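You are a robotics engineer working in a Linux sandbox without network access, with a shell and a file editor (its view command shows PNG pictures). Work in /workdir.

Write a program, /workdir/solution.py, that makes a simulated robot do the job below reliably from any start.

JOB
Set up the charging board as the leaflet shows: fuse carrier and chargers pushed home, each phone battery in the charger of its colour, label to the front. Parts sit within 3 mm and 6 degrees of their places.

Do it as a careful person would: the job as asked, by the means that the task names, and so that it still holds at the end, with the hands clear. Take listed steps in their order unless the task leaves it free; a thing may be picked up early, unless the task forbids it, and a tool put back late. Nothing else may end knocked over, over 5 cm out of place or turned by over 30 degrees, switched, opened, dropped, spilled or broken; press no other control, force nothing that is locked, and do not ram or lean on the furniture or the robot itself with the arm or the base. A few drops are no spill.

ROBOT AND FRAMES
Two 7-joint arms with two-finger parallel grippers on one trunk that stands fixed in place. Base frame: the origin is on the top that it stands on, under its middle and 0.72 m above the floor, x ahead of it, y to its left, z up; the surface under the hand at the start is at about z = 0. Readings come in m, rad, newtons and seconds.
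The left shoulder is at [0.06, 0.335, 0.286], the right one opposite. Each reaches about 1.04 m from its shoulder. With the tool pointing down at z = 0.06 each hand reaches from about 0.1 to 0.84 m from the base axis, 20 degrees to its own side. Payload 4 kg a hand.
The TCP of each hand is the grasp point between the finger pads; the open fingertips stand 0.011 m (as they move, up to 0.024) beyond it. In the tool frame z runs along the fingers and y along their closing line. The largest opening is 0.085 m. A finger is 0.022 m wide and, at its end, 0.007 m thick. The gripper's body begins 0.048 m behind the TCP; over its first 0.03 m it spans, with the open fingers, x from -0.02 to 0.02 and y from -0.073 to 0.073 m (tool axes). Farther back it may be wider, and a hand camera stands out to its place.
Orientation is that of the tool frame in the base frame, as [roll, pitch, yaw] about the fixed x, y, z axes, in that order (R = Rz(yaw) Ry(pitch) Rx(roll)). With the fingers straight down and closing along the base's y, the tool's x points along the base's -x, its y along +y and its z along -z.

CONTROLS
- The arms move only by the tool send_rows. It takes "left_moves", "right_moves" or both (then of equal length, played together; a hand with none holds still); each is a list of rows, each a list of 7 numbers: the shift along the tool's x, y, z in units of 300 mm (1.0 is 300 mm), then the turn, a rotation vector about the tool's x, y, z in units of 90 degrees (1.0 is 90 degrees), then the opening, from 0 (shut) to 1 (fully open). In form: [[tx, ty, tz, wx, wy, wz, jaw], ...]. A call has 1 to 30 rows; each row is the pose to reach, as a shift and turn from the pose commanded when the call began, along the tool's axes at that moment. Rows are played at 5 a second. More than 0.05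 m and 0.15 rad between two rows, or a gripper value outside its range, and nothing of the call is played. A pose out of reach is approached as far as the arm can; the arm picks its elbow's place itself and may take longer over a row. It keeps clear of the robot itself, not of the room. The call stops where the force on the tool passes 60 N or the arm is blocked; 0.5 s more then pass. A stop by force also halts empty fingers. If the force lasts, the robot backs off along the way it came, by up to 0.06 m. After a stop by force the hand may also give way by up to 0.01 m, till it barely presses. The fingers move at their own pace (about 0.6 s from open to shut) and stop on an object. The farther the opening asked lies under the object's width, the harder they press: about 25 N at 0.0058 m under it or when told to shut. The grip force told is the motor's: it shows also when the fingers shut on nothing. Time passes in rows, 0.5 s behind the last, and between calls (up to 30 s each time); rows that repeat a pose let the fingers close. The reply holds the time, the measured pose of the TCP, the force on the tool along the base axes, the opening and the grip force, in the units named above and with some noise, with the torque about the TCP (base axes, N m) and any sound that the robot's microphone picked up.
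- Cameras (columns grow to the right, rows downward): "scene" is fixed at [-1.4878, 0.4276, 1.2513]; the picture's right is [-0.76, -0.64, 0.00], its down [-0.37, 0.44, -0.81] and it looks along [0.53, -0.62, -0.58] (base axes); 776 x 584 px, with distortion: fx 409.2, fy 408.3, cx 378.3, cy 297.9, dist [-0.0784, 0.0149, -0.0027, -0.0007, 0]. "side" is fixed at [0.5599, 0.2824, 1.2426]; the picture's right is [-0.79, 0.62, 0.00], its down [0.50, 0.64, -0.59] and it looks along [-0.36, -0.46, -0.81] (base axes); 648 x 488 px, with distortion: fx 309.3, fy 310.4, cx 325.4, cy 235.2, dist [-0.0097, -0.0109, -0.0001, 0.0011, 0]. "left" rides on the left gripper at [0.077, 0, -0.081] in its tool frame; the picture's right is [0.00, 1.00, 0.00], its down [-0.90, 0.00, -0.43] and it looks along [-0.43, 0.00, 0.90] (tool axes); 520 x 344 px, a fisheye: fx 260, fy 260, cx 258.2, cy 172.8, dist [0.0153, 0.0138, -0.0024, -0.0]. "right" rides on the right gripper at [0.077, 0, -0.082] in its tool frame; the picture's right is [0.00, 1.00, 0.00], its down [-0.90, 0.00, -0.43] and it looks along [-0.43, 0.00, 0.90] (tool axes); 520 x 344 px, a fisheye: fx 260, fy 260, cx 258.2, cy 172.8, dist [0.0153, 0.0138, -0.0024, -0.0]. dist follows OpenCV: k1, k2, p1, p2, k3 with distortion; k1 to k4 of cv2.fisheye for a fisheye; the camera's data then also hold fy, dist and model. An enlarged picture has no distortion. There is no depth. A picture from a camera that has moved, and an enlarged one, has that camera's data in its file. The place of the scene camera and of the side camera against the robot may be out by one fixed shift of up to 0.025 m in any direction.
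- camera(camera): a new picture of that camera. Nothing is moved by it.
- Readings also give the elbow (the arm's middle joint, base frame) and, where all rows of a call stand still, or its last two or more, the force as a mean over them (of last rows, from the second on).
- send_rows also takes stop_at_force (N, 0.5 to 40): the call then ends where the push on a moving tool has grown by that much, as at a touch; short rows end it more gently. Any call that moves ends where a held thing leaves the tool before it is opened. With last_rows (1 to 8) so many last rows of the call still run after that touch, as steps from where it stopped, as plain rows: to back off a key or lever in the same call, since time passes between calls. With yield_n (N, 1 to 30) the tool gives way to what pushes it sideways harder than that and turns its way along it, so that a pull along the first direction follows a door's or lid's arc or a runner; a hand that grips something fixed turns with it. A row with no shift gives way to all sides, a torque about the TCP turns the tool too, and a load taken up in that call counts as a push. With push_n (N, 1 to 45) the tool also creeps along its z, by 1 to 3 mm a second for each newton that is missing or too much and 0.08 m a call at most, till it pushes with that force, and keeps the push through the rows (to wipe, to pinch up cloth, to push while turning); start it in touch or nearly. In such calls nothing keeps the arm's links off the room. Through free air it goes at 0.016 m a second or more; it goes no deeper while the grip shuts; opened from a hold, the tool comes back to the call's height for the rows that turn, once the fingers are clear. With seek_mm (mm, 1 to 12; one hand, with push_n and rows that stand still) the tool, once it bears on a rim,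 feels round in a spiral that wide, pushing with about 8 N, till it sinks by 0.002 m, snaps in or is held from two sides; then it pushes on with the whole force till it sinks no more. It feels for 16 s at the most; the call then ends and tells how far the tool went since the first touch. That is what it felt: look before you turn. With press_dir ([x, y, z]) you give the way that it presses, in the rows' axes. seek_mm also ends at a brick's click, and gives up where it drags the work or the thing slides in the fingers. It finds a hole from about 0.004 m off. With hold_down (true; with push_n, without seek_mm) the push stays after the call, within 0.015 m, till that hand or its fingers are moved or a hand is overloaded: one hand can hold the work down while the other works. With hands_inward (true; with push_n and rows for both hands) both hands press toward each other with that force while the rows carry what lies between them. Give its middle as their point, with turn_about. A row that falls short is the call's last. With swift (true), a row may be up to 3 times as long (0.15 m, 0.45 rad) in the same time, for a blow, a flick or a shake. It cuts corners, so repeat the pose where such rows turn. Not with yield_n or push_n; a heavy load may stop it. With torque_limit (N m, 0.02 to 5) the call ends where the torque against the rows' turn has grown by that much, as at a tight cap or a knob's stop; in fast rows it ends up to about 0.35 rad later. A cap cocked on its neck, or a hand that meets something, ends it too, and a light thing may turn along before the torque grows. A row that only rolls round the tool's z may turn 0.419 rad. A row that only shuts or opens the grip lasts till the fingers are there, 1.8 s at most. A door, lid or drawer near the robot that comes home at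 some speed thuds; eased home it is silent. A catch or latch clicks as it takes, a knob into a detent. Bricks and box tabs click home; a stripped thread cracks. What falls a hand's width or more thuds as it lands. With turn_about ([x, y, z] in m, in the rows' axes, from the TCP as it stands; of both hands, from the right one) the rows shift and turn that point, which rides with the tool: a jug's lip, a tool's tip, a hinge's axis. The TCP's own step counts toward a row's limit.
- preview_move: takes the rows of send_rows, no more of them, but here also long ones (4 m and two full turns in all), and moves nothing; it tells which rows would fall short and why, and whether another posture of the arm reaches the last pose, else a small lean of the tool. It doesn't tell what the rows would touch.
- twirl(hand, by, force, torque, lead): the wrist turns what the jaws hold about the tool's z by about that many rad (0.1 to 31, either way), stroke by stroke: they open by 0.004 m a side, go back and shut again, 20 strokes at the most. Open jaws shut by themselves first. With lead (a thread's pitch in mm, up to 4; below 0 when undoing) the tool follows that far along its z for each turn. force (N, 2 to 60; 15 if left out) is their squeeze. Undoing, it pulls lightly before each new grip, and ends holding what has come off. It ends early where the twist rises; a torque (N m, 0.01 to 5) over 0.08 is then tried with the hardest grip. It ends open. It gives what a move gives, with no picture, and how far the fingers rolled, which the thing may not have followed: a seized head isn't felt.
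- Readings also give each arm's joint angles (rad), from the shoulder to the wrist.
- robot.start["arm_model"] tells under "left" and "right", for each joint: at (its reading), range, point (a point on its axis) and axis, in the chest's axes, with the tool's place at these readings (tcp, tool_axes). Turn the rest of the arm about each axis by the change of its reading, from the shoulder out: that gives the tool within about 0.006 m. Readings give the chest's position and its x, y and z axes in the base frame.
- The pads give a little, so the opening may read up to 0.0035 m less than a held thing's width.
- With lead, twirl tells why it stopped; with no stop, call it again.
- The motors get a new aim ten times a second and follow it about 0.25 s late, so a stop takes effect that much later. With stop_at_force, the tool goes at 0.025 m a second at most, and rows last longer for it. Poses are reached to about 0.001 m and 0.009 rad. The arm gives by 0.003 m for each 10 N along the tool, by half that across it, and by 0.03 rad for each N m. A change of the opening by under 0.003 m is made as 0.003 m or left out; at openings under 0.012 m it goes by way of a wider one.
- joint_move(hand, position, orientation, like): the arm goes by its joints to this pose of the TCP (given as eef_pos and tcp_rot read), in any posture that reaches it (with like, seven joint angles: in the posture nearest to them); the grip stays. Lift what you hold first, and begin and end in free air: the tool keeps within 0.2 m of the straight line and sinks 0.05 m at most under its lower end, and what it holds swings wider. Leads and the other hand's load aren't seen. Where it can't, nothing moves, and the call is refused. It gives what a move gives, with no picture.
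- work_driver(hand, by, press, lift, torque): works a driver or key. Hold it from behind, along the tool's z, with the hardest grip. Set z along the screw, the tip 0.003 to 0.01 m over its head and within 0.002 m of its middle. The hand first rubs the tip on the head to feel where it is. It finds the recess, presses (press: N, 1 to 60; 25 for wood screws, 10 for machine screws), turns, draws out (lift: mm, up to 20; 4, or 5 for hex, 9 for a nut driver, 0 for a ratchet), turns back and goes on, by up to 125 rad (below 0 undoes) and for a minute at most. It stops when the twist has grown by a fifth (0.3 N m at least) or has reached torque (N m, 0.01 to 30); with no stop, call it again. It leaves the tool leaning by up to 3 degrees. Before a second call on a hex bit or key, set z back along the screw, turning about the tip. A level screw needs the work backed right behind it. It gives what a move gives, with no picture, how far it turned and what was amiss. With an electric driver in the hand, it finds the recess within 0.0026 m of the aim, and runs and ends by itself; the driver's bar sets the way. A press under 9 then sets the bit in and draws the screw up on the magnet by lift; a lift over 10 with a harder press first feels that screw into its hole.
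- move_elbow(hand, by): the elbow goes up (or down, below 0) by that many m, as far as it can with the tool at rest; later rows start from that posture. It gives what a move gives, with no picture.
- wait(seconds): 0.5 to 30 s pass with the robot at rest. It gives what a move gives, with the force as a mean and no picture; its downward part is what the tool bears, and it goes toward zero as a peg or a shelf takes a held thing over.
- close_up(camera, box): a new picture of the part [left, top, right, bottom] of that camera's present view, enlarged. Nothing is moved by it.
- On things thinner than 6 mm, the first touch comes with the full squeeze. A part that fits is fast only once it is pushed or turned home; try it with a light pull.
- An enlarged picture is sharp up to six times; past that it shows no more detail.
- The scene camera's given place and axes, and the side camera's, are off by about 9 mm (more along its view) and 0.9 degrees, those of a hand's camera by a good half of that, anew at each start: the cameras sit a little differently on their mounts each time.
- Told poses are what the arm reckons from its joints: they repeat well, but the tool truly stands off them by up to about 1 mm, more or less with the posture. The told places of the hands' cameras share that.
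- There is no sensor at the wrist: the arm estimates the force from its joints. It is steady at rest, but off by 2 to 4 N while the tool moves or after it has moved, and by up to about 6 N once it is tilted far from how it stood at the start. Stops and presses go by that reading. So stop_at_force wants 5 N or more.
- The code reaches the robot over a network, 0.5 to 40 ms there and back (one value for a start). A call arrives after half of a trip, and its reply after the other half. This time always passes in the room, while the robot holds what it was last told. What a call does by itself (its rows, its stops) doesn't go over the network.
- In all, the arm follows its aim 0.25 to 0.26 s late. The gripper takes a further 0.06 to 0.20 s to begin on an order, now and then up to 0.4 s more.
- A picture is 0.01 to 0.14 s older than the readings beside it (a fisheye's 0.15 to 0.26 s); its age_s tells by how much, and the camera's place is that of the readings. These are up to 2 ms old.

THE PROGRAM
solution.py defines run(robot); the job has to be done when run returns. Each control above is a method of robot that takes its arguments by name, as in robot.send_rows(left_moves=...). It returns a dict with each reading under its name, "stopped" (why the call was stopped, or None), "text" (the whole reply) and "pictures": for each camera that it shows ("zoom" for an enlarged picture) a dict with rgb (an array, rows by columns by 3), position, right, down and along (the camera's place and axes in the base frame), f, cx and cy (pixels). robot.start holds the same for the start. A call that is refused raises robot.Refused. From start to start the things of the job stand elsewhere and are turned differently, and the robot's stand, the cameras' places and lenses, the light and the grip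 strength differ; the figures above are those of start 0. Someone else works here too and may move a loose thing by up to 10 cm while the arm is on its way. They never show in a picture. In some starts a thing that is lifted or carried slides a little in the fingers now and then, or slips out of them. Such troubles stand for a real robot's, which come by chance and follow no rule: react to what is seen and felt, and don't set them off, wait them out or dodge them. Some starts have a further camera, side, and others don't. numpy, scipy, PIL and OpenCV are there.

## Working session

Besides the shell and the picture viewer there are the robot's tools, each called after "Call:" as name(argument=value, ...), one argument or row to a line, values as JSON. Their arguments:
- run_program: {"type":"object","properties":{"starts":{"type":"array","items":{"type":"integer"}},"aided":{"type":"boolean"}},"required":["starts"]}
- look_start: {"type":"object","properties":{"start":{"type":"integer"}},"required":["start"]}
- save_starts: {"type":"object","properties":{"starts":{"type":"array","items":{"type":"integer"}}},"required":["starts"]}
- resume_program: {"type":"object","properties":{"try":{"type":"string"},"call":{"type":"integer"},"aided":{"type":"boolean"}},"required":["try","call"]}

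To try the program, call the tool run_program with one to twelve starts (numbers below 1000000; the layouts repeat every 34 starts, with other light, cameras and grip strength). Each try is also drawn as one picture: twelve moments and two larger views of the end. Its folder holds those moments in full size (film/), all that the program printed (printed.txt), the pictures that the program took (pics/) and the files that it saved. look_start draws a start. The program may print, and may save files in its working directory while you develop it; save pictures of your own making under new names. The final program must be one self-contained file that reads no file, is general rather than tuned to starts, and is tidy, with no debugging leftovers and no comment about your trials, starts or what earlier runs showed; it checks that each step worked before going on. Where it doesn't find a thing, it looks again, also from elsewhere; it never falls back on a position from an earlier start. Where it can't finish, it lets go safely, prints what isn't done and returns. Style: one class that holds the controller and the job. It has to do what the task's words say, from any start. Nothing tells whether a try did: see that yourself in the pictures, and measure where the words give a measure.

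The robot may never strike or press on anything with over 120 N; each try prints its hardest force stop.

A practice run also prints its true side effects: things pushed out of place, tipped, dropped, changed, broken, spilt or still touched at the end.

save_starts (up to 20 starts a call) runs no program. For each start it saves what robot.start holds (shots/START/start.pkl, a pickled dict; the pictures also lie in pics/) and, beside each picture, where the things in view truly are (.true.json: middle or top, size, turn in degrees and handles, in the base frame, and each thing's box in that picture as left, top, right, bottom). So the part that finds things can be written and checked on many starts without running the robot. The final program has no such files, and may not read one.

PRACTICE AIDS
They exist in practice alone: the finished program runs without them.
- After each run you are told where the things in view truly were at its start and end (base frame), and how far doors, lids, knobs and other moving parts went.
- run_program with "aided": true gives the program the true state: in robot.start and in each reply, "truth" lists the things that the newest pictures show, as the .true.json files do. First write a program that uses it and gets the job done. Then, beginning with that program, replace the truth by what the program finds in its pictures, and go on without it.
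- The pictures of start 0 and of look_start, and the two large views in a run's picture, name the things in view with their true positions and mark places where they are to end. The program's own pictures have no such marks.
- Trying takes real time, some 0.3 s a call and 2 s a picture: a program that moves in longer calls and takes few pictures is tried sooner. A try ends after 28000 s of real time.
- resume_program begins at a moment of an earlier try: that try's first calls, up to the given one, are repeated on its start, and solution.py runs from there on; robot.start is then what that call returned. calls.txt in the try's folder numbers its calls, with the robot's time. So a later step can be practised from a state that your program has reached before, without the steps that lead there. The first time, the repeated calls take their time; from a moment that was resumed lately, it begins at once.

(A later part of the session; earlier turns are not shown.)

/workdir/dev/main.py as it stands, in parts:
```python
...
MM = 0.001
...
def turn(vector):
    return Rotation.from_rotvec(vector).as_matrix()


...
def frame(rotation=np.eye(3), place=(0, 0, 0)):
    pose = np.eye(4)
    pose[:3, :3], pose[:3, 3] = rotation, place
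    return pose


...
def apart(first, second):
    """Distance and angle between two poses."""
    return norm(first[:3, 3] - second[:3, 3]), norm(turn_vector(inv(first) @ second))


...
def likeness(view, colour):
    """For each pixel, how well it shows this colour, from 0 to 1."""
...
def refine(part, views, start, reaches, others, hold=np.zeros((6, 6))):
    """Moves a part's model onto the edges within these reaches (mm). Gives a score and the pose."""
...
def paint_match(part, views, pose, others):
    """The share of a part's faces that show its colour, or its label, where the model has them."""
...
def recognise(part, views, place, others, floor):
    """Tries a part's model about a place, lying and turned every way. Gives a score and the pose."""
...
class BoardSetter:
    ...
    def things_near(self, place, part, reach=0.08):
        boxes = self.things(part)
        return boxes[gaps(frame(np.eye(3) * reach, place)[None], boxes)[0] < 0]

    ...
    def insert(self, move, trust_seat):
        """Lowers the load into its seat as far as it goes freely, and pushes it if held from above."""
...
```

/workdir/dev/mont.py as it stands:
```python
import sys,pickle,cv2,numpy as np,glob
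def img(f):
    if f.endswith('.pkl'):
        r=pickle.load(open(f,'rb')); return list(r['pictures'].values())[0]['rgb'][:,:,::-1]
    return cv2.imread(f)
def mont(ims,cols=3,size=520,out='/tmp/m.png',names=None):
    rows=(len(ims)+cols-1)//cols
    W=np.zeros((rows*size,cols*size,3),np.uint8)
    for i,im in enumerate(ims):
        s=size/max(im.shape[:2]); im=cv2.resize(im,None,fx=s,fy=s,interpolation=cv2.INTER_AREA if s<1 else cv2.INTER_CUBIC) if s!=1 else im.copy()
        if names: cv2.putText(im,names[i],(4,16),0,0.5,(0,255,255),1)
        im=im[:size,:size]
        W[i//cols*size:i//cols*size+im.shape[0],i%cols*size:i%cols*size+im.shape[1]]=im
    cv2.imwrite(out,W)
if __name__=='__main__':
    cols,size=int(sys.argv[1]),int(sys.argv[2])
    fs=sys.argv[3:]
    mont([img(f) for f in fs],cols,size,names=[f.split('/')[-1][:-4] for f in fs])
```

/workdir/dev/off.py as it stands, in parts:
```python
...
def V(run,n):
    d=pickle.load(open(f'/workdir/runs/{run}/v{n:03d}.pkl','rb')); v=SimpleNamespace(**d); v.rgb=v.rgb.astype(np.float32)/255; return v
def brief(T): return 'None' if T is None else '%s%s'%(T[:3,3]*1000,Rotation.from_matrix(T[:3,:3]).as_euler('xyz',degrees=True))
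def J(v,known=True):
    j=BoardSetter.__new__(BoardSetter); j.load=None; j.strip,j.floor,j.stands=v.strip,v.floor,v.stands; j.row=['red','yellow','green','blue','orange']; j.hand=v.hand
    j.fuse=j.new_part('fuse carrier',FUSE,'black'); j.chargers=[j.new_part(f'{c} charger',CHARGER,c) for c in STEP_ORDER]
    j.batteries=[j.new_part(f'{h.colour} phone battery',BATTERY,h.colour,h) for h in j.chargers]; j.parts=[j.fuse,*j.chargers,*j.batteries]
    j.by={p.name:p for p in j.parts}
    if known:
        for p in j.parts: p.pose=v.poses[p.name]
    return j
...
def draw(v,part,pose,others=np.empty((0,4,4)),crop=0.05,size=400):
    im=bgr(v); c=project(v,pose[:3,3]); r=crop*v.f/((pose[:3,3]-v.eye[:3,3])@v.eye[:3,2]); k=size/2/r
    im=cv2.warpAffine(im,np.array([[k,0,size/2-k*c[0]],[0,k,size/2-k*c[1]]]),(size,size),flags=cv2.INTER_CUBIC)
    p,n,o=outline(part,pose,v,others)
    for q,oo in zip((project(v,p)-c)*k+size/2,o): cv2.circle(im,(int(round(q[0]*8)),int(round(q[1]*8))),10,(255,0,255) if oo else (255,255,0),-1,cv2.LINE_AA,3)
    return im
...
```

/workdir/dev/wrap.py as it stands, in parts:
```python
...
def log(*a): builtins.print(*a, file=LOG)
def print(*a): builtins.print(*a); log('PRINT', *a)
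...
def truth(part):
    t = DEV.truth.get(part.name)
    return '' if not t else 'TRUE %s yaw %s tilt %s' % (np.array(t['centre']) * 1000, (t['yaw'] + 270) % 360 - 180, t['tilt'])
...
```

Call:
run_program(
  starts=[1,6,0],
  aided=true,
)

```text
start 1: the program ran to its end; ended at 548 s after 380 calls; force stops 0; side effects: none; picture: runs/019_start1/film.png
truly, at the start (base frame, m): red phone battery middle [0.322, -0.351, 0.039], turned -90.0 degrees; yellow phone battery middle [0.322, -0.195, 0.039], turned -90.0 degrees; green phone battery middle [0.322, -0.403, 0.039], turned -90.0 degrees; blue phone battery middle [0.322, -0.247, 0.039], turned -90.0 degrees; orange phone battery middle [0.322, -0.299, 0.039], turned -90.0 degrees; fuse carrier middle [0.462, -0.358, 0.02], turned -22.0 degrees; red charger middle [0.322, 0.195, 0.044], turned -90.0 degrees; yellow charger middle [0.322, 0.055, 0.044], turned -90.0 degrees; green charger middle [0.322, 0.335, 0.044], turned -90.0 degrees; blue charger middle [0.322, 0.125, 0.044], turned -90.0 degrees; orange charger middle [0.322, 0.265, 0.044], turned -90.0 degrees; charging strip middle [0.458, -0.03, 0.037], turned -90.0 degrees; grey work mat middle [0.38, -0.03, 0.019], turned -90.0 degrees; glue tube middle [0.63, 0.25, 0.042], turned -90.0 degrees; charging leaflet middle [0.674, -0.041, 0.133], turned -90.0 degrees; paste jar middle [0.63, 0.34, 0.036], turned -90.0 degrees
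truly, at the end (base frame, m): red phone battery middle [0.322, -0.351, 0.039], turned -90.0 degrees; yellow phone battery middle [0.322, -0.195, 0.039], turned -90.0 degrees; green phone battery middle [0.322, -0.403, 0.039], turned -90.0 degrees; blue phone battery middle [0.322, -0.247, 0.039], turned -90.0 degrees; orange phone battery middle [0.322, -0.299, 0.039], turned -90.0 degrees; fuse carrier middle [0.462, -0.358, 0.02], turned -22.0 degrees; red charger middle [0.322, 0.195, 0.044], turned -90.0 degrees; yellow charger middle [0.322, 0.055, 0.044], turned -90.0 degrees; green charger middle [0.322, 0.335, 0.044], turned -90.0 degrees; blue charger middle [0.322, 0.125, 0.044], turned -90.0 degrees; orange charger middle [0.322, 0.265, 0.044], turned -90.0 degrees; blue cloth middle [0.273, 0.469, 0.021], its own corners [[0.346, 0.557, 0.001], [0.238, 0.537, 0.001], [0.216, 0.378, 0.001], [0.391, 0.474, 0.015]], 22% lying open; paste jar middle [0.63, 0.34, 0.036], turned -90.0 degrees; glue tube middle [0.63, 0.25, 0.042], turned -90.0 degrees; service tray middle [0.62, 0.56, 0.015], turned -90.0 degrees; supplies mat middle [0.68, 0.295, 0.006], turned -90.0 degrees
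Stopped: it found no way there; nothing moved
Not done: fuse carrier, yellow charger, red charger, orange charger, blue charger, green charger, yellow phone battery, red phone battery, orange phone battery, blue phone battery, green phone battery

start 6: the program ran to its end; ended at 1094 s after 864 calls; force stops 0; side effects: none; picture: runs/019_start6/film.png
truly, at the start (base frame, m): red phone battery middle [0.322, -0.351, 0.039], turned -90.0 degrees; yellow phone battery middle [0.322, -0.195, 0.039], turned -90.0 degrees; green phone battery middle [0.322, -0.403, 0.039], turned -90.0 degrees; blue phone battery middle [0.322, -0.247, 0.039], turned -90.0 degrees; orange phone battery middle [0.322, -0.299, 0.039], turned -90.0 degrees; fuse carrier middle [0.419, -0.346, 0.02], turned 131.0 degrees; red charger middle [0.322, 0.195, 0.044], turned -90.0 degrees; yellow charger middle [0.312, 0.047, 0.043], turned 22.0 degrees; green charger middle [0.322, 0.335, 0.044], turned -90.0 degrees; blue charger middle [0.322, 0.125, 0.044], turned -90.0 degrees; orange charger middle [0.322, 0.265, 0.044], turned -90.0 degrees; charging strip middle [0.458, -0.03, 0.037], turned -90.0 degrees; grey work mat middle [0.38, -0.03, 0.019], turned -90.0 degrees; charging leaflet middle [0.678, -0.081, 0.133], turned -90.0 degrees; glue tube middle [0.63, 0.25, 0.042], turned -90.0 degrees; paste jar middle [0.63, 0.34, 0.036], turned -90.0 degrees
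truly, at the end (base frame, m): red phone battery middle [0.468, 0.122, 0.111], turned -90.0 degrees; yellow phone battery middle [0.468, 0.056, 0.111], turned -90.0 degrees; green phone battery middle [0.468, -0.01, 0.111], turned -90.0 degrees; blue phone battery middle [0.468, -0.076, 0.111], turned -90.0 degrees; orange phone battery middle [0.468, -0.142, 0.111], turned -90.0 degrees; fuse carrier middle [0.46, -0.196, 0.061], turned -90.0 degrees; red charger middle [0.46, 0.122, 0.069], turned -90.0 degrees; yellow charger middle [0.46, 0.056, 0.069], turned -90.0 degrees; green charger middle [0.46, -0.01, 0.069], turned -90.0 degrees; blue charger middle [0.46, -0.076, 0.069], turned -90.0 degrees; orange charger middle [0.46, -0.142, 0.069], turned -90.0 degrees; blue cloth middle [0.273, 0.469, 0.021], its own corners [[0.346, 0.557, 0.001], [0.238, 0.537, 0.001], [0.216, 0.378, 0.001], [0.391, 0.474, 0.015]], 22% lying open; paste jar middle [0.63, 0.34, 0.036], turned -90.0 degrees; glue tube middle [0.63, 0.25, 0.042], turned -90.0 degrees; service tray middle [0.62, 0.56, 0.015], turned -90.0 degrees; supplies mat middle [0.68, 0.295, 0.006], turned -90.0 degrees
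green phone battery: it does not look seated; looking again
green phone battery: it does not look seated; looking again
green phone battery: it does not look seated; looking again
green phone battery: it does not look seated; looking again
green phone battery: it does not look seated; looking again
green phone battery: it does not look seated; looking again
Stopped: the green phone battery could not be fitted
Not done: green phone battery

start 0: the program ran to its end; ended at 854 s after 705 calls; force stops 0; side effects: none; picture: runs/019_start0/film.png
truly, at the start (base frame, m): red phone battery middle [0.322, -0.351, 0.039], turned -90.0 degrees; yellow phone battery middle [0.322, -0.195, 0.039], turned -90.0 degrees; green phone battery middle [0.322, -0.403, 0.039], turned -90.0 degrees; blue phone battery middle [0.322, -0.247, 0.039], turned -90.0 degrees; orange phone battery middle [0.322, -0.299, 0.039], turned -90.0 degrees; fuse carrier middle [0.459, -0.344, 0.02], turned -173.0 degrees; red charger middle [0.322, 0.195, 0.044], turned -90.0 degrees; yellow charger middle [0.322, 0.055, 0.044], turned -90.0 degrees; green charger middle [0.322, 0.335, 0.044], turned -90.0 degrees; blue charger middle [0.322, 0.125, 0.044], turned -90.0 degrees; orange charger middle [0.322, 0.265, 0.044], turned -90.0 degrees; charging strip middle [0.458, -0.03, 0.037], turned -90.0 degrees; glue tube middle [0.63, 0.25, 0.042], turned -90.0 degrees; grey work mat middle [0.38, -0.03, 0.019], turned -90.0 degrees; charging leaflet middle [0.675, -0.03, 0.133], turned -90.0 degrees; paste jar middle [0.63, 0.34, 0.036], turned -90.0 degrees
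truly, at the end (base frame, m): red phone battery middle [0.468, 0.122, 0.111], turned -90.0 degrees; yellow phone battery middle [0.468, 0.056, 0.111], turned -90.0 degrees; green phone battery middle [0.468, -0.01, 0.111], turned -90.0 degrees; blue phone battery middle [0.468, -0.078, 0.111], turned -89.0 degrees; orange phone battery middle [0.468, -0.142, 0.111], turned -90.0 degrees; fuse carrier middle [0.46, -0.196, 0.061], turned -90.0 degrees; red charger middle [0.46, 0.122, 0.069], turned -90.0 degrees; yellow charger middle [0.46, 0.056, 0.069], turned -90.0 degrees; green charger middle [0.46, -0.01, 0.069], turned -90.0 degrees; blue charger middle [0.46, -0.077, 0.069], turned -90.0 degrees; orange charger middle [0.46, -0.142, 0.069], turned -90.0 degrees; blue cloth middle [0.273, 0.469, 0.021], its own corners [[0.346, 0.557, 0.001], [0.238, 0.537, 0.001], [0.216, 0.378, 0.001], [0.391, 0.474, 0.015]], 22% lying open; paste jar middle [0.63, 0.34, 0.036], turned -90.0 degrees; glue tube middle [0.63, 0.25, 0.042], turned -90.0 degrees; service tray middle [0.62, 0.56, 0.015], turned -90.0 degrees; supplies mat middle [0.68, 0.295, 0.006], turned -90.0 degrees
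blue phone battery: it does not look seated; looking again
The charging board is set up.
```

```bash
cd /workdir; cat > dev/s.sh <<'EOF'
#!/bin/bash
# summary of a run
grep -E "${2:-plan|DONE|PRINT|FAILED|CPU}" /workdir/runs/$1/log.txt | sed 's/  */ /g' | cut -c1-${3:-200}
EOF
chmod +x dev/s.sh; dev/s.sh 019_start1 "plan|DONE|PRINT|FAILED|CPU|note_st|inspect.*fuse|PREVIEW" | tail -40; tail -25 runs/019_start1/log.txt | cut -c1-260
```

```text
 PREVIEW right hand would fall short: row 10, 11, 12, 13, 14, 15 (row 10: joint 6, 7 at its end (1 is at the shoulder); short by 0.004 m and 1.588 rad; another posture of the arm reaches the last pose
 PREVIEW right hand would fall short: row 10, 11, 12, 13, 14 (row 10: joint 6, 7 at its end (1 is at the shoulder); short by 0.003 m and 1.187 rad; another posture of the arm reaches the last pose)
 PREVIEW right hand would fall short: row 10, 11, 12, 13, 14, 15 (row 10: joint 6, 7 at its end (1 is at the shoulder); short by 0.004 m and 1.588 rad; another posture of the arm reaches the last pose
 inspect 3.2s fuse carrier False None c TRUE [ 462. -358. 20.] yaw 68.0 tilt 90
 inspect 3.2s fuse carrier False None c TRUE [ 462. -358. 20.] yaw 68.0 tilt 90
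 PREVIEW left hand would fall short: row 10, 11, 12, 13, 14, 15, 16 (row 10: joint 6, 7 at its end (1 is at the shoulder); short by 0.004 m and 2.025 rad; another posture of the arm reaches the last p
 inspect 3.2s fuse carrier False None c TRUE [ 462. -358. 20.] yaw 68.0 tilt 90
 PREVIEW left hand would fall short: row 10, 11, 12, 13, 14 (row 10: joint 6, 7 at its end (1 is at the shoulder); short by 0.003 m and 1.379 rad; another posture of the arm reaches the last pose)
 inspect 2.9s fuse carrier False None c TRUE [ 462. -358. 20.] yaw 68.0 tilt 90
 PREVIEW left hand would fall short: row 10, 11, 12, 13, 14, 15, 16 (row 10: joint 6, 7 at its end (1 is at the shoulder); short by 0.004 m and 1.937 rad; another posture of the arm reaches the last p
 inspect 2.9s fuse carrier False None c TRUE [ 462. -358. 20.] yaw 68.0 tilt 90
 PREVIEW left hand would fall short: row 10, 11, 12, 13, 14 (row 10: joint 6, 7 at its end (1 is at the shoulder); short by 0.003 m and 1.396 rad; another posture of the arm reaches the last pose)
 PREVIEW right hand would fall short: row 10, 11, 12, 13, 14, 15, 16 (row 10: joint 6, 7 at its end (1 is at the shoulder); short by 0.004 m and 1.972 rad; another posture of the arm reaches the last 
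 inspect 3.0s fuse carrier False None c TRUE [ 462. -358. 20.] yaw 68.0 tilt 90
 PREVIEW right hand would fall short: row 10, 11, 12, 13, 14, 15, 16, 17, 18, 19, 20 (row 10: joint 6, 7 at its end (1 is at the shoulder); short by 0.011 m and 2.217 rad; another posture of the arm r
 inspect 3.2s fuse carrier False None c TRUE [ 462. -358. 20.] yaw 68.0 tilt 90
 inspect 3.1s fuse carrier False None c TRUE [ 462. -358. 20.] yaw 68.0 tilt 90
 PREVIEW left hand would fall short: row 10, 11, 12, 13, 14, 15, 16 (row 10: joint 6, 7 at its end (1 is at the shoulder); short by 0.004 m and 2.042 rad; another posture of the arm reaches the last p
 inspect 3.2s fuse carrier False None c TRUE [ 462. -358. 20.] yaw 68.0 tilt 90
 PREVIEW left hand would fall short: row 10, 11, 12, 13, 14, 15, 16, 17 (row 10: joint 6, 7 at its end (1 is at the shoulder); short by 0.009 m and 1.798 rad; another posture of the arm reaches the la
 inspect 3.1s fuse carrier False None c TRUE [ 462. -358. 20.] yaw 68.0 tilt 90
 PREVIEW left hand would fall short: row 10, 11, 12, 13, 14 (row 10: joint 6, 7 at its end (1 is at the shoulder); short by 0.007 m and 1.431 rad; another posture of the arm reaches the last pose)
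 PREVIEW left hand would fall short: row 10, 11, 12, 13 (row 10: the arm would meet the robot's body; short by 0.001 m and 1.03 rad; another posture of the arm reaches the last pose)
 PREVIEW right hand would fall short: row 1, 2, 3, 4, 5, 6 (row 1: joint 3, 7 at its end (1 is at the shoulder); short by 0.022 m and 0.017 rad; another posture of the arm reaches the last pose)
 inspect 3.0s fuse carrier False None c TRUE [ 462. -358. 20.] yaw 68.0 tilt 90
 PREVIEW right hand would fall short: row 3, 4, 5, 6 (row 3: joint 4 at its end (1 is at the shoulder); short by 0.029 m and 0.0 rad; no clear posture reaches the last pose from here; it does with the
 inspect FAILED Refused('it found no way there; nothing moved')
 search FAILED Refused('it found no way there; nothing moved')
PRINT Stopped: it found no way there; nothing moved
PRINT Not done: fuse carrier, yellow charger, red charger, orange charger, blue charger, green charger, yellow phone battery, red phone battery, orange phone battery, blue phone battery, green phone b
CPU 64 calls 380 pictures 80
    .362 524.5 10 r [ 490.4 -252.8  139. ] F [-0.4, -0.1, -0.1] w85.2 q [-3.  -0.5 -3.1  1.8 -0.1  0.9  3.1] el0.66  
  snap 0.0s v078
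    PREVIEW right hand would fall short: row 1, 2, 3, 4, 5, 6 (row 1: joint 3, 7 at its end (1 is at the shoulder); short by 0.022 m and 0.017 rad; another posture of the arm reaches the last pose)
    .366 527.1 5 r [ 489.9 -252.7  267. ] F [-0.8, 0.0, -1.8] w85.2 q [-2.9 -0.3 -3.   1.6 -0.   1.2  3.1] el0.68  
    .367 532.4 JM r [ 414.7 -390.5  267.2] F [-0.5, 0.6, -1.4] w85.2 q [-1.1  0.5 -1.4  1.8  0.5  1.3  2.7] el0.65  
    .368 533.9 5 r [ 414.8 -390.5  139.3] F [-0.5, -1.1, -1.3] w85.2 q [-1.   0.7 -1.2  2.   0.8  1.   2.5] el0.62  
  snap 0.0s v079
  candidates 0.0s fuse carrier [[464, -368, 17], [443, -371, 52], [413, -377, 97], [452, -350, 52], [446, -332, 82]]
     recognise fuse carrier [78, 79] [ 465.  -370.    17.1] 0.14 [ 460.6 -368.1   17.6][-82.3   0.9 158.6]
     recognise fuse carrier [78, 79] [ 464.  -368.    17.1] 0.14 [ 460.7 -368.1   17.6][ 82.4  -1.  -21.3]
     recognise fuse carrier [78, 79] [ 443.  -371.    52.1] 0.20 [ 458.  -369.4   24. ][84.6 -0.4 71.4]
     recognise fuse carrier [78, 79] [ 413.  -377.    97.1] 0.09 [ 417.  -374.6   84.8][-75.3 -15.1 -21.2]
  inspect 3.0s fuse carrier False None c TRUE [ 462. -358.   20.] yaw 68.0 tilt 90
    .372 541.1 14 r [543.3  76.  197.6] F [-1.6, 0.0, -1.8] w85.2 q [ 0.4  1.  -0.9  0.8  0.7  1.5  2.1] el0.51  
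  snap 0.0s v080
    PREVIEW right hand would fall short: row 3, 4, 5, 6 (row 3: joint 4 at its end (1 is at the shoulder); short by 0.029 m and 0.0 rad; no clear posture reaches the last pose from here; it does with the tool tur
    .376 543.3 3 r [542.7  76.1 268.1] F [-0.2, -1.0, -1.5] w85.2 q [ 0.5  1.  -0.9  0.7  0.7  1.7  2.2] el0.53  
  inspect FAILED Refused('it found no way there; nothing moved')
  search FAILED Refused('it found no way there; nothing moved')
PRINT Stopped: it found no way there; nothing moved
  let_go 0.0s 
    .379 546.6 14 r [ 361.5 -380.8  298.9] F [-1.0, -0.3, -1.2] w85.2 q [-1.4  0.5 -1.7  1.8  0.5  1.4  2.7] el0.67  
    .380 547.5 2 r [ 360.9 -380.   300. ] F [-0.3, 0.1, -1.5] w85.2 q [-1.4  0.5 -1.7  1.8  0.5  1.4  2.7] el0.67  
PRINT Not done: fuse carrier, yellow charger, red charger, orange charger, blue charger, green charger, yellow phone battery, red phone battery, orange phone battery, blue phone battery, green phone battery
CPU 64 calls 380 pictures 80
```

```bash
cd /workdir; grep -E "recognise fuse|candidates.*fuse" runs/019_start1/log.txt | head -12 | cut -c1-200; cat > /tmp/t2.py <<'EOF'
import sys; sys.path.insert(0,'/workdir/dev')
from off import *
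R='019_start1'; ims=[]
for ns in ((46,47),(78,79)):
    vs=[V(R,n) for n in ns]; j=J(vs[0]); pl=np.array([465,-370,17.1])*MM; o=j.things_near(pl,j.fuse)
    s,p=recognise(j.fuse,vs,pl,o,j.floor); print(s,brief(p),paint_match(j.fuse,vs,p,o))
    ims+=[draw(v,j.fuse,p,o,0.04) for v in vs]
    v=vs[0]; v.rgb=np.dstack([likeness(v,'black')]*3); ims+=[draw(v,j.fuse,p,o,0.04)]
mont(ims,3,400)
EOF
python3 /tmp/t2.py
```

```text
  candidates 0.5s fuse carrier [[465, -370, 17], [595, -195, 67], [455, 445, 27], [465, 495, 17], [415, 435, 82]]
  candidates 0.0s fuse carrier [[464, -368, 17], [446, -356, 52], [431, -344, 82], [437, -386, 67], [422, -398, 97]]
     recognise fuse carrier [46, 47] [ 465.  -370.    17.1] 0.16 [ 461.1 -368.3   17.6][ 83.7  -2.2 -18.6]
     recognise fuse carrier [46, 47] [ 464.  -368.    17.1] 0.12 [ 460.  -367.1   17.7][ 89.4  10.8 -21.1]
     recognise fuse carrier [46, 47] [ 446.  -356.    52.1] 0.21 [ 461.6 -363.2   24.7][-171.4    7.   162.8]
     recognise fuse carrier [46, 47] [ 431.  -344.    82.1] 0.10 [ 429.7 -342.1   76.4][89.9  5.5 69.3]
  candidates 0.0s fuse carrier [[606, -193, 67], [588, -208, 97], [588, -178, 97], [633, -220, 17], [606, -229, 67]]
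     recognise fuse carrier [48, 49] [ 595.  -195.    67.1] 0.26 [ 609.  -194.9   61.6][ -9.9  71.8 172.4]
     recognise fuse carrier [48, 49] [ 606.  -193.    67.1] 0.26 [ 609.  -195.    61.6][ 12.1 -71.8  -9.3]
     recognise fuse carrier [48, 49] [ 588.  -208.    97.1] 0.26 [ 593.  -205.4   89.8][  58.1   36.6 -171.9]
     recognise fuse carrier [48, 49] [ 588.  -178.    97.1] 0.26 [ 589.5 -181.4   95.4][ -42.9   25.2 -178.2]
  candidates 0.0s fuse carrier [[466, 447, 17], [442, 465, 67], [463, 495, 27], [442, 498, 67], [520, 450, 27]]
0.23799416327641806 [ 460.6 -368.    16. ][ 79.5  85.6 -32.6] 0.8274232
0.13263750290359336 [ 460.7 -368.1   17.6][-82.4   1.3 158.7] 0.95139706
```

View /tmp/m.png

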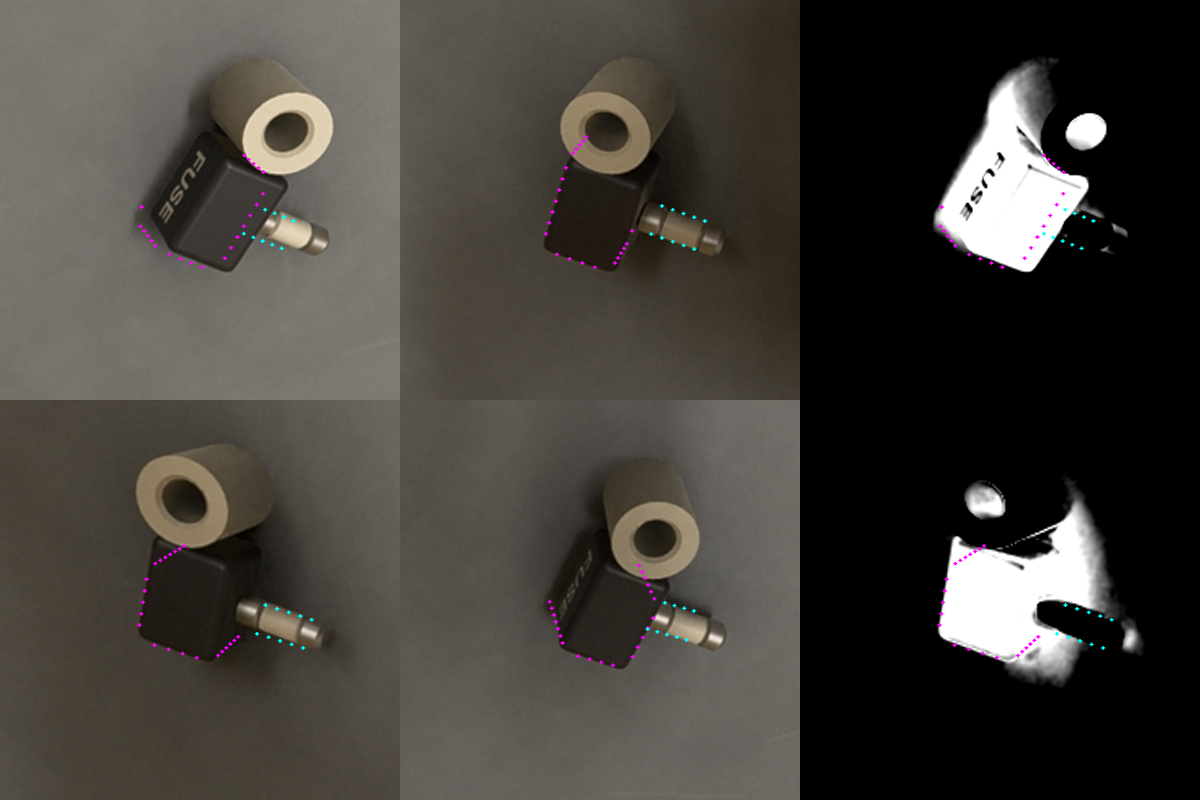

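```bash
cd /workdir; cat > /tmp/t2.py <<'EOF'
import sys; sys.path.insert(0,'/workdir/dev')
from off import *
R='019_start1'; ims=[]
for ns in ((46,47),(78,79)):
    vs=[V(R,n) for n in ns]; j=J(vs[0]); pl=np.array([465,-370,17.1])*MM; o=j.things_near(pl,j.fuse)
    p0=frame(turn(Z*np.radians(68))@turn(-Y*np.pi/2),np.array([458.6,-366.3,20])*MM)
    for reaches in ((2,1.2,1.2),(4,2,2,1.2,1.2),(8,8,4,4),(16,16,8)):
        s,p=refine(j.fuse,vs,p0,reaches,o); print(reaches,'%.2f'%s,p[:3,3]*1000,apart(p,p0),paint_match(j.fuse,vs,p,o))
    s,p=refine(j.fuse,vs,p0,(2,1.2,1.2),o)
    ims+=[draw(v,j.fuse,p,o,0.04) for v in vs]
mont(ims,4,350)
EOF
python3 /tmp/t2.py
```

```text
(2, 1.2, 1.2) 0.44 [ 458.5 -366.4   20.1] (np.float64(0.00020025742289816954), np.float64(0.028923946036532176)) 0.8342351
(4, 2, 2, 1.2, 1.2) 0.41 [ 458.5 -366.5   20.2] (np.float64(0.0003126561171530905), np.float64(0.04238444544901272)) 0.8314627
(8, 8, 4, 4) 0.54 [ 460.1 -367.8   17.6] (np.float64(0.0031995913527946484), np.float64(0.20093513947371228)) 0.82427824
(16, 16, 8) 0.62 [ 460.1 -367.8   17.4] (np.float64(0.0033836701211441608), np.float64(0.1144251478535996)) 0.82973576
(2, 1.2, 1.2) 0.38 [ 458.2 -366.    20.5] (np.float64(0.0006747349699784891), np.float64(0.023033508727205224)) 0.83746845
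(4, 2, 2, 1.2, 1.2) 0.38 [ 458.2 -366.    20.5] (np.float64(0.0006775544148227533), np.float64(0.025428845232714485)) 0.8380782
(8, 8, 4, 4) 0.44 [ 458.9 -366.8   19.9] (np.float64(0.0006295309843405184), np.float64(0.13566897621557303)) 0.84371495
(16, 16, 8) 0.64 [ 460.9 -368.6   18.6] (np.float64(0.0035312767061382844), np.float64(0.41930668082263606)) 0.9213941
```

View /tmp/m.png

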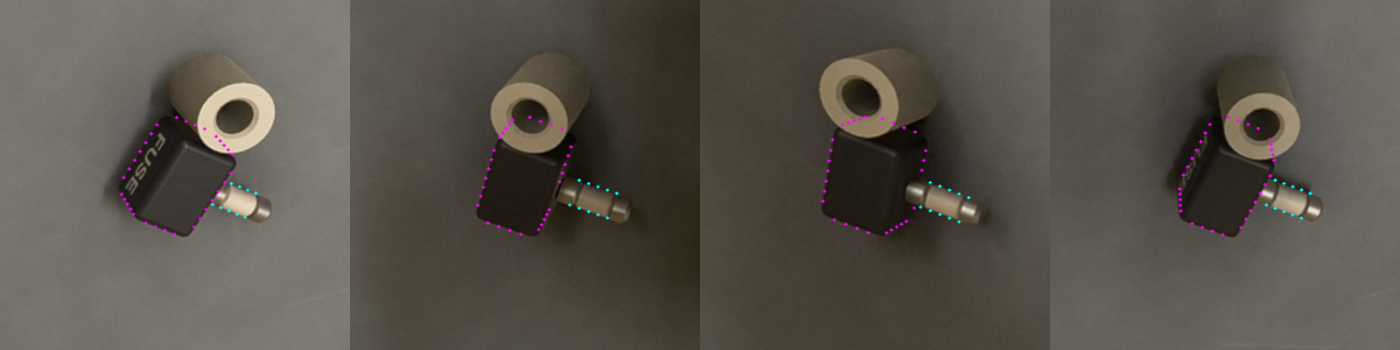

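```bash
cd /workdir; cat > /tmp/t2.py <<'EOF'
import sys; sys.path.insert(0,'/workdir/dev')
from off import *
R='019_start1'; ims=[]
vs=[V(R,n) for n in (46,47,78,79)]; j=J(vs[0]); pl=np.array([465,-370,17.1])*MM; o=j.things_near(pl,j.fuse)
p0=frame(turn(Z*np.radians(68))@turn(-Y*np.pi/2),np.array([458.6,-366.3,20])*MM)
print(vs[0].truth['fuse carrier'])
for v in vs:
    v.rgb=np.clip(v.rgb*0.6/np.median(v.rgb),0,1)**0.8
    im=draw(v,j.fuse,p0,o,0.025,600)
    ims.append(im)
mont(ims,2,560)
EOF
python3 /tmp/t2.py
```

```text
{'name': 'fuse carrier', 'centre': [0.462, -0.358, 0.02], 'size': [0.022, 0.016, 0.032], 'yaw': -22.0, 'tilt': 90, 'foot_top_z': [0.012, 0.028]}
```

View /tmp/m.png

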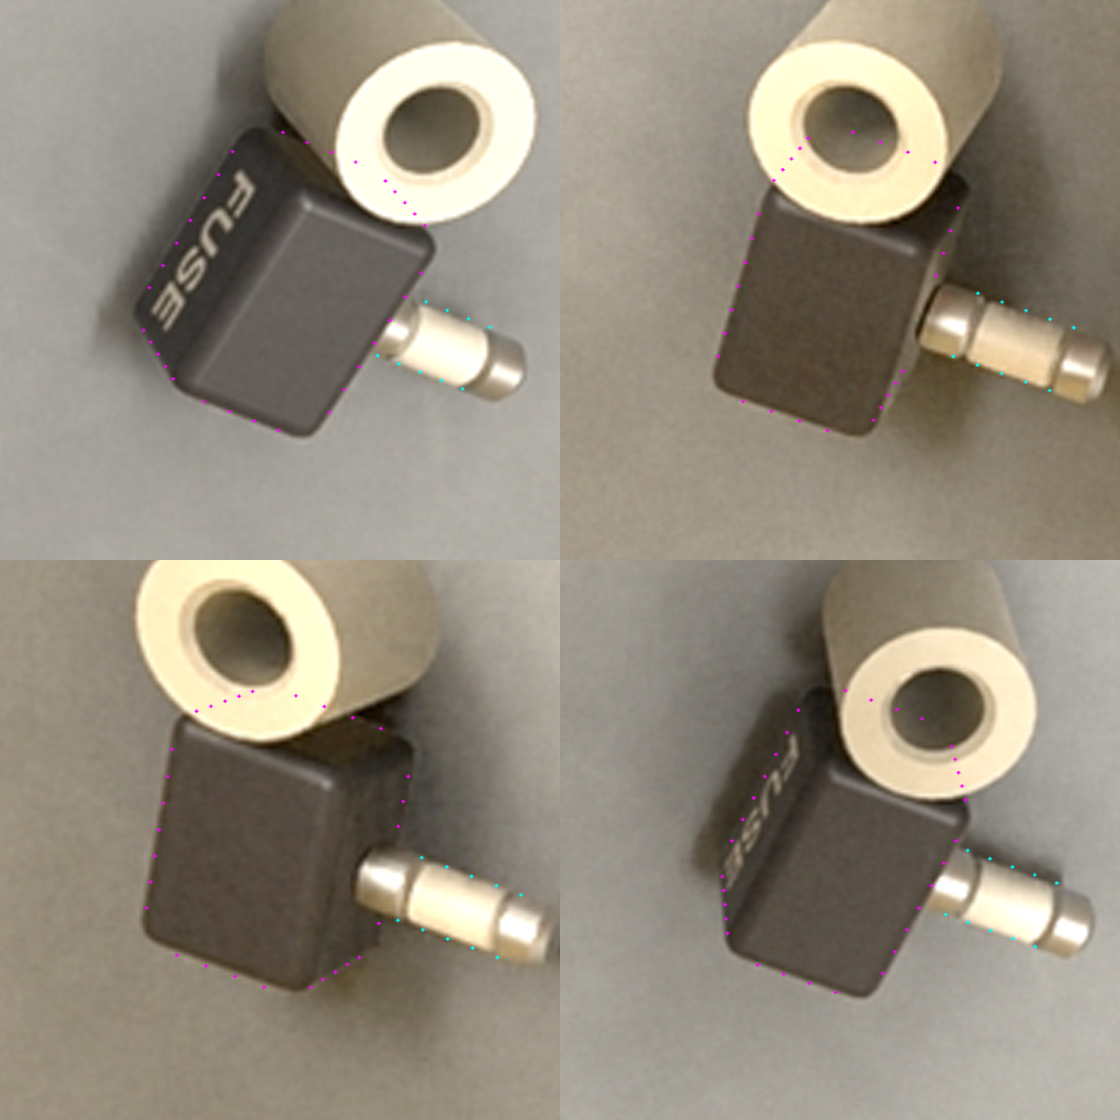

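```bash
cd /workdir; dev/s.sh 019_start6 "plan|DONE|PRINT|FAILED|CPU|note_st|inspect.*(fuse|green phone)|check_grip" 190| head -70
```

```text
 inspect 1.8s green phone battery True [ 322.5 -403. 37.5][-0. 0.4 0.1] c[ 322.5 -403. 37.5] TRUE [ 322. -403. 39.] yaw 0.0 tilt 0
 inspect 3.3s fuse carrier True [ 426.1 -340.7 19.3][ 8.5 89.8 49.5] c[ 419.4 -346.6 19.3] TRUE [ 419. -346. 20.] yaw -139.0 tilt 90
 note_stands 0.0s [[299.0, 231.0, 24.0], [345.0, 231.0, 24.0], [440.0, -360.0, 21.0]]
 inspect 3.2s fuse carrier True [ 426. -340.6 19.4][ -17.7 -89.2 -121.2] c[ 419.2 -346.5 19.3] TRUE [ 419. -346. 20.] yaw -139.0 tilt 90
 plan 9.2s fuse carrier right cost 15.0 open 20.0 rest True grip [ 22.5 0. -24.4][180. 90. 0.] target [290.2 -80. 19.7][180. -90. 0.]
 check_grip 0.1s grip [ 22.3 0. -24.6][180. 90. 0.] c[281.7 -80.2 107. ] TRUE [282. -80. 108.] yaw -180.0 tilt 87
 inspect 1.1s fuse carrier True [290. -79. 19.3][165.3 88.2 165.1] c[281. -79. 19.5] TRUE [281. -79. 20.] yaw -180.0 tilt 90
 plan 0.4s fuse carrier right cost 14.1 open 35.8 rest False grip [-23.2 0. 15.6][180. 60. 180.] target [ 460.6 -195.4 69.8][ 0. 0. -45.]
 check_grip 0.1s grip [-23. 0. 15.7][180. 60. 180.] c[ 460.3 -195.8 125.7] TRUE [ 460. -196. 126.] yaw 135.0 tilt 2
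 inspect 1.0s fuse carrier True [ 459.4 -195.8 75.8][ -2.9 1.6 133. ] c[ 459.9 -195.7 66.8] TRUE [ 459. -196. 68.] yaw 133.0 tilt 1
 plan 0.4s fuse carrier right cost 3.5 open 29.8 rest False grip [ 0. 0. 20.][180. 0. 90.] target [ 460.8 -196.1 69.8][0. 0. 0.]
 check_grip 0.1s grip [ 0. 0.1 19.4][180. 0. 90.] c[ 461.4 -196.3 115.4] TRUE [ 461. -196. 116.] yaw 1.0 tilt 2
 inspect 1.0s fuse carrier True [ 460.1 -195.9 68.3][-0.1 1.6 -0.4] c[ 459.8 -195.9 59.3] TRUE [ 459. -196. 61.] yaw 0.0 tilt 0
 fit 17.0s DONE fuse carrier offset [ 0.2 0. -1.6][-0.1 1.6 -0.4] TRUE [ 459. -196. 61.] yaw 0.0 tilt 0
 plan 0.3s yellow charger left cost 3.2 open 68.0 rest False grip [ 0. 0. 17.][180. 0. 90.] target [459.5 56.1 72.8][0. 0. 0.]
 check_grip 0.1s grip [ 0. -0.7 17.3][180. 0. 90.] c[459.6 57. 130.1] TRUE [460. 57. 131.] yaw 0.0 tilt 0
 fit 3.6s DONE yellow charger offset [ 0.5 0.1 -0.2][ 0. 0.3 -0.2] TRUE [460. 56. 69.] yaw 0.0 tilt 0
 plan 0.4s red charger left cost 2.7 open 54.0 rest False grip [-0. 0. 18.5][180. 0. 180.] target [459.8 122.8 72.8][0. 0. 0.]
 check_grip 0.1s grip [-0.2 -0.5 18.6][ 179.8 -1. -180. ] c[460.4 122.7 152.3] TRUE [460. 122. 153.] yaw 0.0 tilt 1
 fit 3.6s DONE red charger offset [-0. -0. -0.6][0.1 0.6 0. ] TRUE [460. 122. 69.] yaw 0.0 tilt 0
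 plan 0.3s orange charger left cost 2.4 open 54.0 rest False grip [-0. 0. 18.5][180. 0. 180.] target [ 460.3 -141.3 72.8][0. 0. 0.]
 check_grip 0.1s grip [-0.5 -0.5 19.4][ 179.9 -0.7 -179.8] c[ 461.2 -141.3 151.9] TRUE [ 460. -142. 153.] yaw 0.0 tilt 1
 fit 5.6s DONE orange charger offset [ 0.4 -0.3 -0.5][-0. 0.4 0.1] TRUE [ 460. -142. 69.] yaw 0.0 tilt 0
 plan 0.3s blue charger left cost 2.1 open 54.0 rest False grip [-0. 0. 18.5][180. 0. 180.] target [459.7 -75.3 72.8][0. 0. 0.]
 check_grip 0.1s grip [ 0.7 0. 18.9][180. 0. 180.] c[460.5 -75.2 151.1] TRUE [460. -75. 152.] yaw 0.0 tilt 1
 fit 3.4s DONE blue charger offset [ 0.6 -0. -0.7][-0. 0.2 -0.1] TRUE [460. -76. 69.] yaw 0.0 tilt 0
 plan 0.4s green charger left cost 2.9 open 54.0 rest False grip [-0. 0. 18.5][180. 0. 180.] target [459.6 -9.4 72.8][0. 0. 0.]
 check_grip 0.1s grip [-0.4 0. 18.1][180. 0. 180.] c[459. -8.6 153.6] TRUE [459. -9. 154.] yaw 0.0 tilt 1
 fit 3.4s DONE green charger offset [ 0.5 0.2 -0.9][ 0.1 0.6 -0. ] TRUE [460. -10. 69.] yaw 0.0 tilt 0
 plan 0.5s yellow phone battery right cost 3.7 open 38.5 rest False grip [-0. 0. 20.5][180. 0. 180.] target [468.5 56.8 110.1][ 0. 0.3 -0.2]
 check_grip 0.1s grip [ 0. 0. 20.6][180. 0. 180.] c[468.4 56.5 149. ] TRUE [468. 56. 149.] yaw 0.0 tilt 0
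 fit 3.3s DONE yellow phone battery offset [ 0.5 0.3 -0.1][-0.4 1.1 -0. ] TRUE [468. 56. 111.] yaw 0.0 tilt 0
 plan 0.3s red phone battery right cost 4.4 open 19.8 rest False grip [ 0. -0. 21.5][180. 0. -90.] target [468.5 122.6 109.7][0.1 0.6 0.1]
 check_grip 0.1s grip [ 0. 0.3 21.7][180. 0. -90.] c[468.3 122.4 188.5] TRUE [468. 122. 189.] yaw 0.0 tilt 1
 fit 2.9s DONE red phone battery offset [-0.2 0.1 0.4][-0. -0.4 0. ] TRUE [467. 122. 111.] yaw 0.0 tilt 0
 plan 0.4s orange phone battery right cost 4.0 open 38.5 rest False grip [-0. 0. 20.5][180. 0. 180.] target [ 468.4 -141.6 109.7][-0. 0.4 0.1]
 check_grip 0.1s grip [-0.9 0. 21.1][180. 0. 180.] c[ 467.1 -140.5 188.7] TRUE [ 467. -141. 189.] yaw 0.0 tilt 0
 fit 2.8s DONE orange phone battery offset [0.1 0.4 0.6][-0.1 0.4 -0.1] TRUE [ 468. -142. 111.] yaw 0.0 tilt 0
 plan 0.2s blue phone battery right cost 1.9 open 48.0 rest False grip [-0. 0. 20.5][180. 0. 180.] target [468.4 -75.4 109.6][-0. 0.2 -0. ]
 check_grip 0.1s grip [-0.6 0. 20.7][180. 0. 180.] c[467.3 -75.6 189.2] TRUE [466. -76. 190.] yaw 0.0 tilt 0
 fit 2.5s DONE blue phone battery offset [-0.2 0.4 0.1][ 0.1 -0. 0.3] TRUE [468. -76. 111.] yaw 0.0 tilt 0
 inspect 1.0s green phone battery True [ 322.6 -402.9 37.7][0.2 0.1 0.1] c[ 322.6 -402.9 37.7] TRUE [ 322. -403. 39.] yaw 0.0 tilt 0
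 plan 0.2s green phone battery right cost 1.9 open 48.0 rest False grip [-0. 0. 20.5][180. 0. 180.] target [468.7 -9.6 109.4][ 0.1 0.6 -0. ]
 check_grip 0.1s grip [-0.1 0. 20. ][180. 0. 180.] c[467.9 -9.7 189.8] TRUE [468. -10. 191.] yaw 0.0 tilt 1
 inspect 1.3s green phone battery True [467.6 -11.3 110.9][1.3 0.1 0.3] c[467.6 -11.3 110.9] TRUE [467. -12. 111.] yaw 0.0 tilt 1
PRINT green phone battery: it does not look seated; looking again
 inspect 1.1s green phone battery True [467.8 -11.3 110.4][1.2 0.2 0.3] c[467.8 -11.3 110.4] TRUE [467. -12. 111.] yaw 0.0 tilt 1
 plan 0.3s green phone battery right cost 1.8 open 48.0 rest False grip [-0. 0. 20.5][180. 0. 180.] target [471.3 -11. 109.6][ 1.5 4.6 -0.1]
 check_grip 0.1s grip [-0.2 0. 19.9][180. 0. 180.] c[471.1 -11.5 188.3] TRUE [471. -11. 189.] yaw 0.0 tilt 5
 inspect 1.1s green phone battery True [468.1 -10.3 110.5][ 0.3 0.8 -0.1] c[468.1 -10.3 110.5] TRUE [468. -11. 111.] yaw 0.0 tilt 1
PRINT green phone battery: it does not look seated; looking again
 inspect 1.1s green phone battery True [468.2 -10.1 110.6][ 0.4 0.7 -0.1] c[468.2 -10.1 110.6] TRUE [468. -11. 111.] yaw 0.0 tilt 1
 plan 0.3s green phone battery right cost 1.8 open 48.0 rest False grip [-0. 0. 20.5][180. 0. 180.] target [471.7 -10.3 109.8][ 0.8 5. -0.2]
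 check_grip 0.1s grip [-0.1 0. 21.1][180. 0. 180.] c[471.3 -11. 188.6] TRUE [471. -11. 189.] yaw 0.0 tilt 5
 inspect 1.1s green phone battery True [468.5 -9.7 110.6][-0. 0.8 -0.2] c[468.5 -9.7 110.6] TRUE [468. -10. 111.] yaw 0.0 tilt 1
PRINT green phone battery: it does not look seated; looking again
 inspect 1.2s green phone battery True [468.5 -9.5 110.4][-0. 1. -0.2] c[468.5 -9.5 110.4] TRUE [468. -10. 111.] yaw 0.0 tilt 1
 plan 0.3s green phone battery right cost 1.8 open 48.0 rest False grip [-0. 0. 20.5][180. 0. 180.] target [472. -9.9 109.7][ 0.5 5.3 -0. ]
 check_grip 0.1s grip [ 0. 0. 21.3][180. 0. 180.] c[472.5 -9.9 188.5] TRUE [472. -10. 189.] yaw 1.0 tilt 5
 inspect 1.3s green phone battery True [468.7 -9.4 110.1][-0.1 1. -0.1] c[468.7 -9.4 110.1] TRUE [468. -10. 111.] yaw 0.0 tilt 1
PRINT green phone battery: it does not look seated; looking again
 inspect 1.2s green phone battery True [468.6 -9.5 110.1][-0.1 0.9 -0.1] c[468.6 -9.5 110.1] TRUE [468. -10. 111.] yaw 0.0 tilt 1
 plan 0.3s green phone battery right cost 1.8 open 48.0 rest False grip [-0. 0. 20.5][180. 0. 180.] target [472.2 -9.8 109.3][0.2 5.5 0.1]
 check_grip 0.1s grip [-1.1 0. 20.4][180. 0. 180.] c[472.2 -9.8 188.5] TRUE [471. -10. 189.] yaw 0.0 tilt 6
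 inspect 1.2s green phone battery True [468.5 -9.5 110.4][-0.1 0.9 -0.1] c[468.5 -9.5 110.4] TRUE [468. -10. 111.] yaw 0.0 tilt 1
PRINT green phone battery: it does not look seated; looking again
 inspect 1.3s green phone battery True [468.4 -9.4 110.7][-0.1 0.8 -0.2] c[468.4 -9.4 110.7] TRUE [468. -10. 111.] yaw 0.0 tilt 1
 plan 0.3s green phone battery right cost 1.8 open 48.0 rest False grip [-0. 0. 20.5][180. 0. 180.] target [472. -9.9 109.8][ 0.2 5.2 -0. ]
 check_grip 0.1s grip [ 0.3 0. 20. ][180. 0. 180.] c[471.7 -9.7 188.3] TRUE [472. -10. 188.] yaw 0.0 tilt 5
 inspect 1.4s green phone battery True [468.9 -9.7 110.3][-0. 0.8 -0.1] c[468.9 -9.7 110.3] TRUE [468. -10. 111.] yaw 0.0 tilt 1
```

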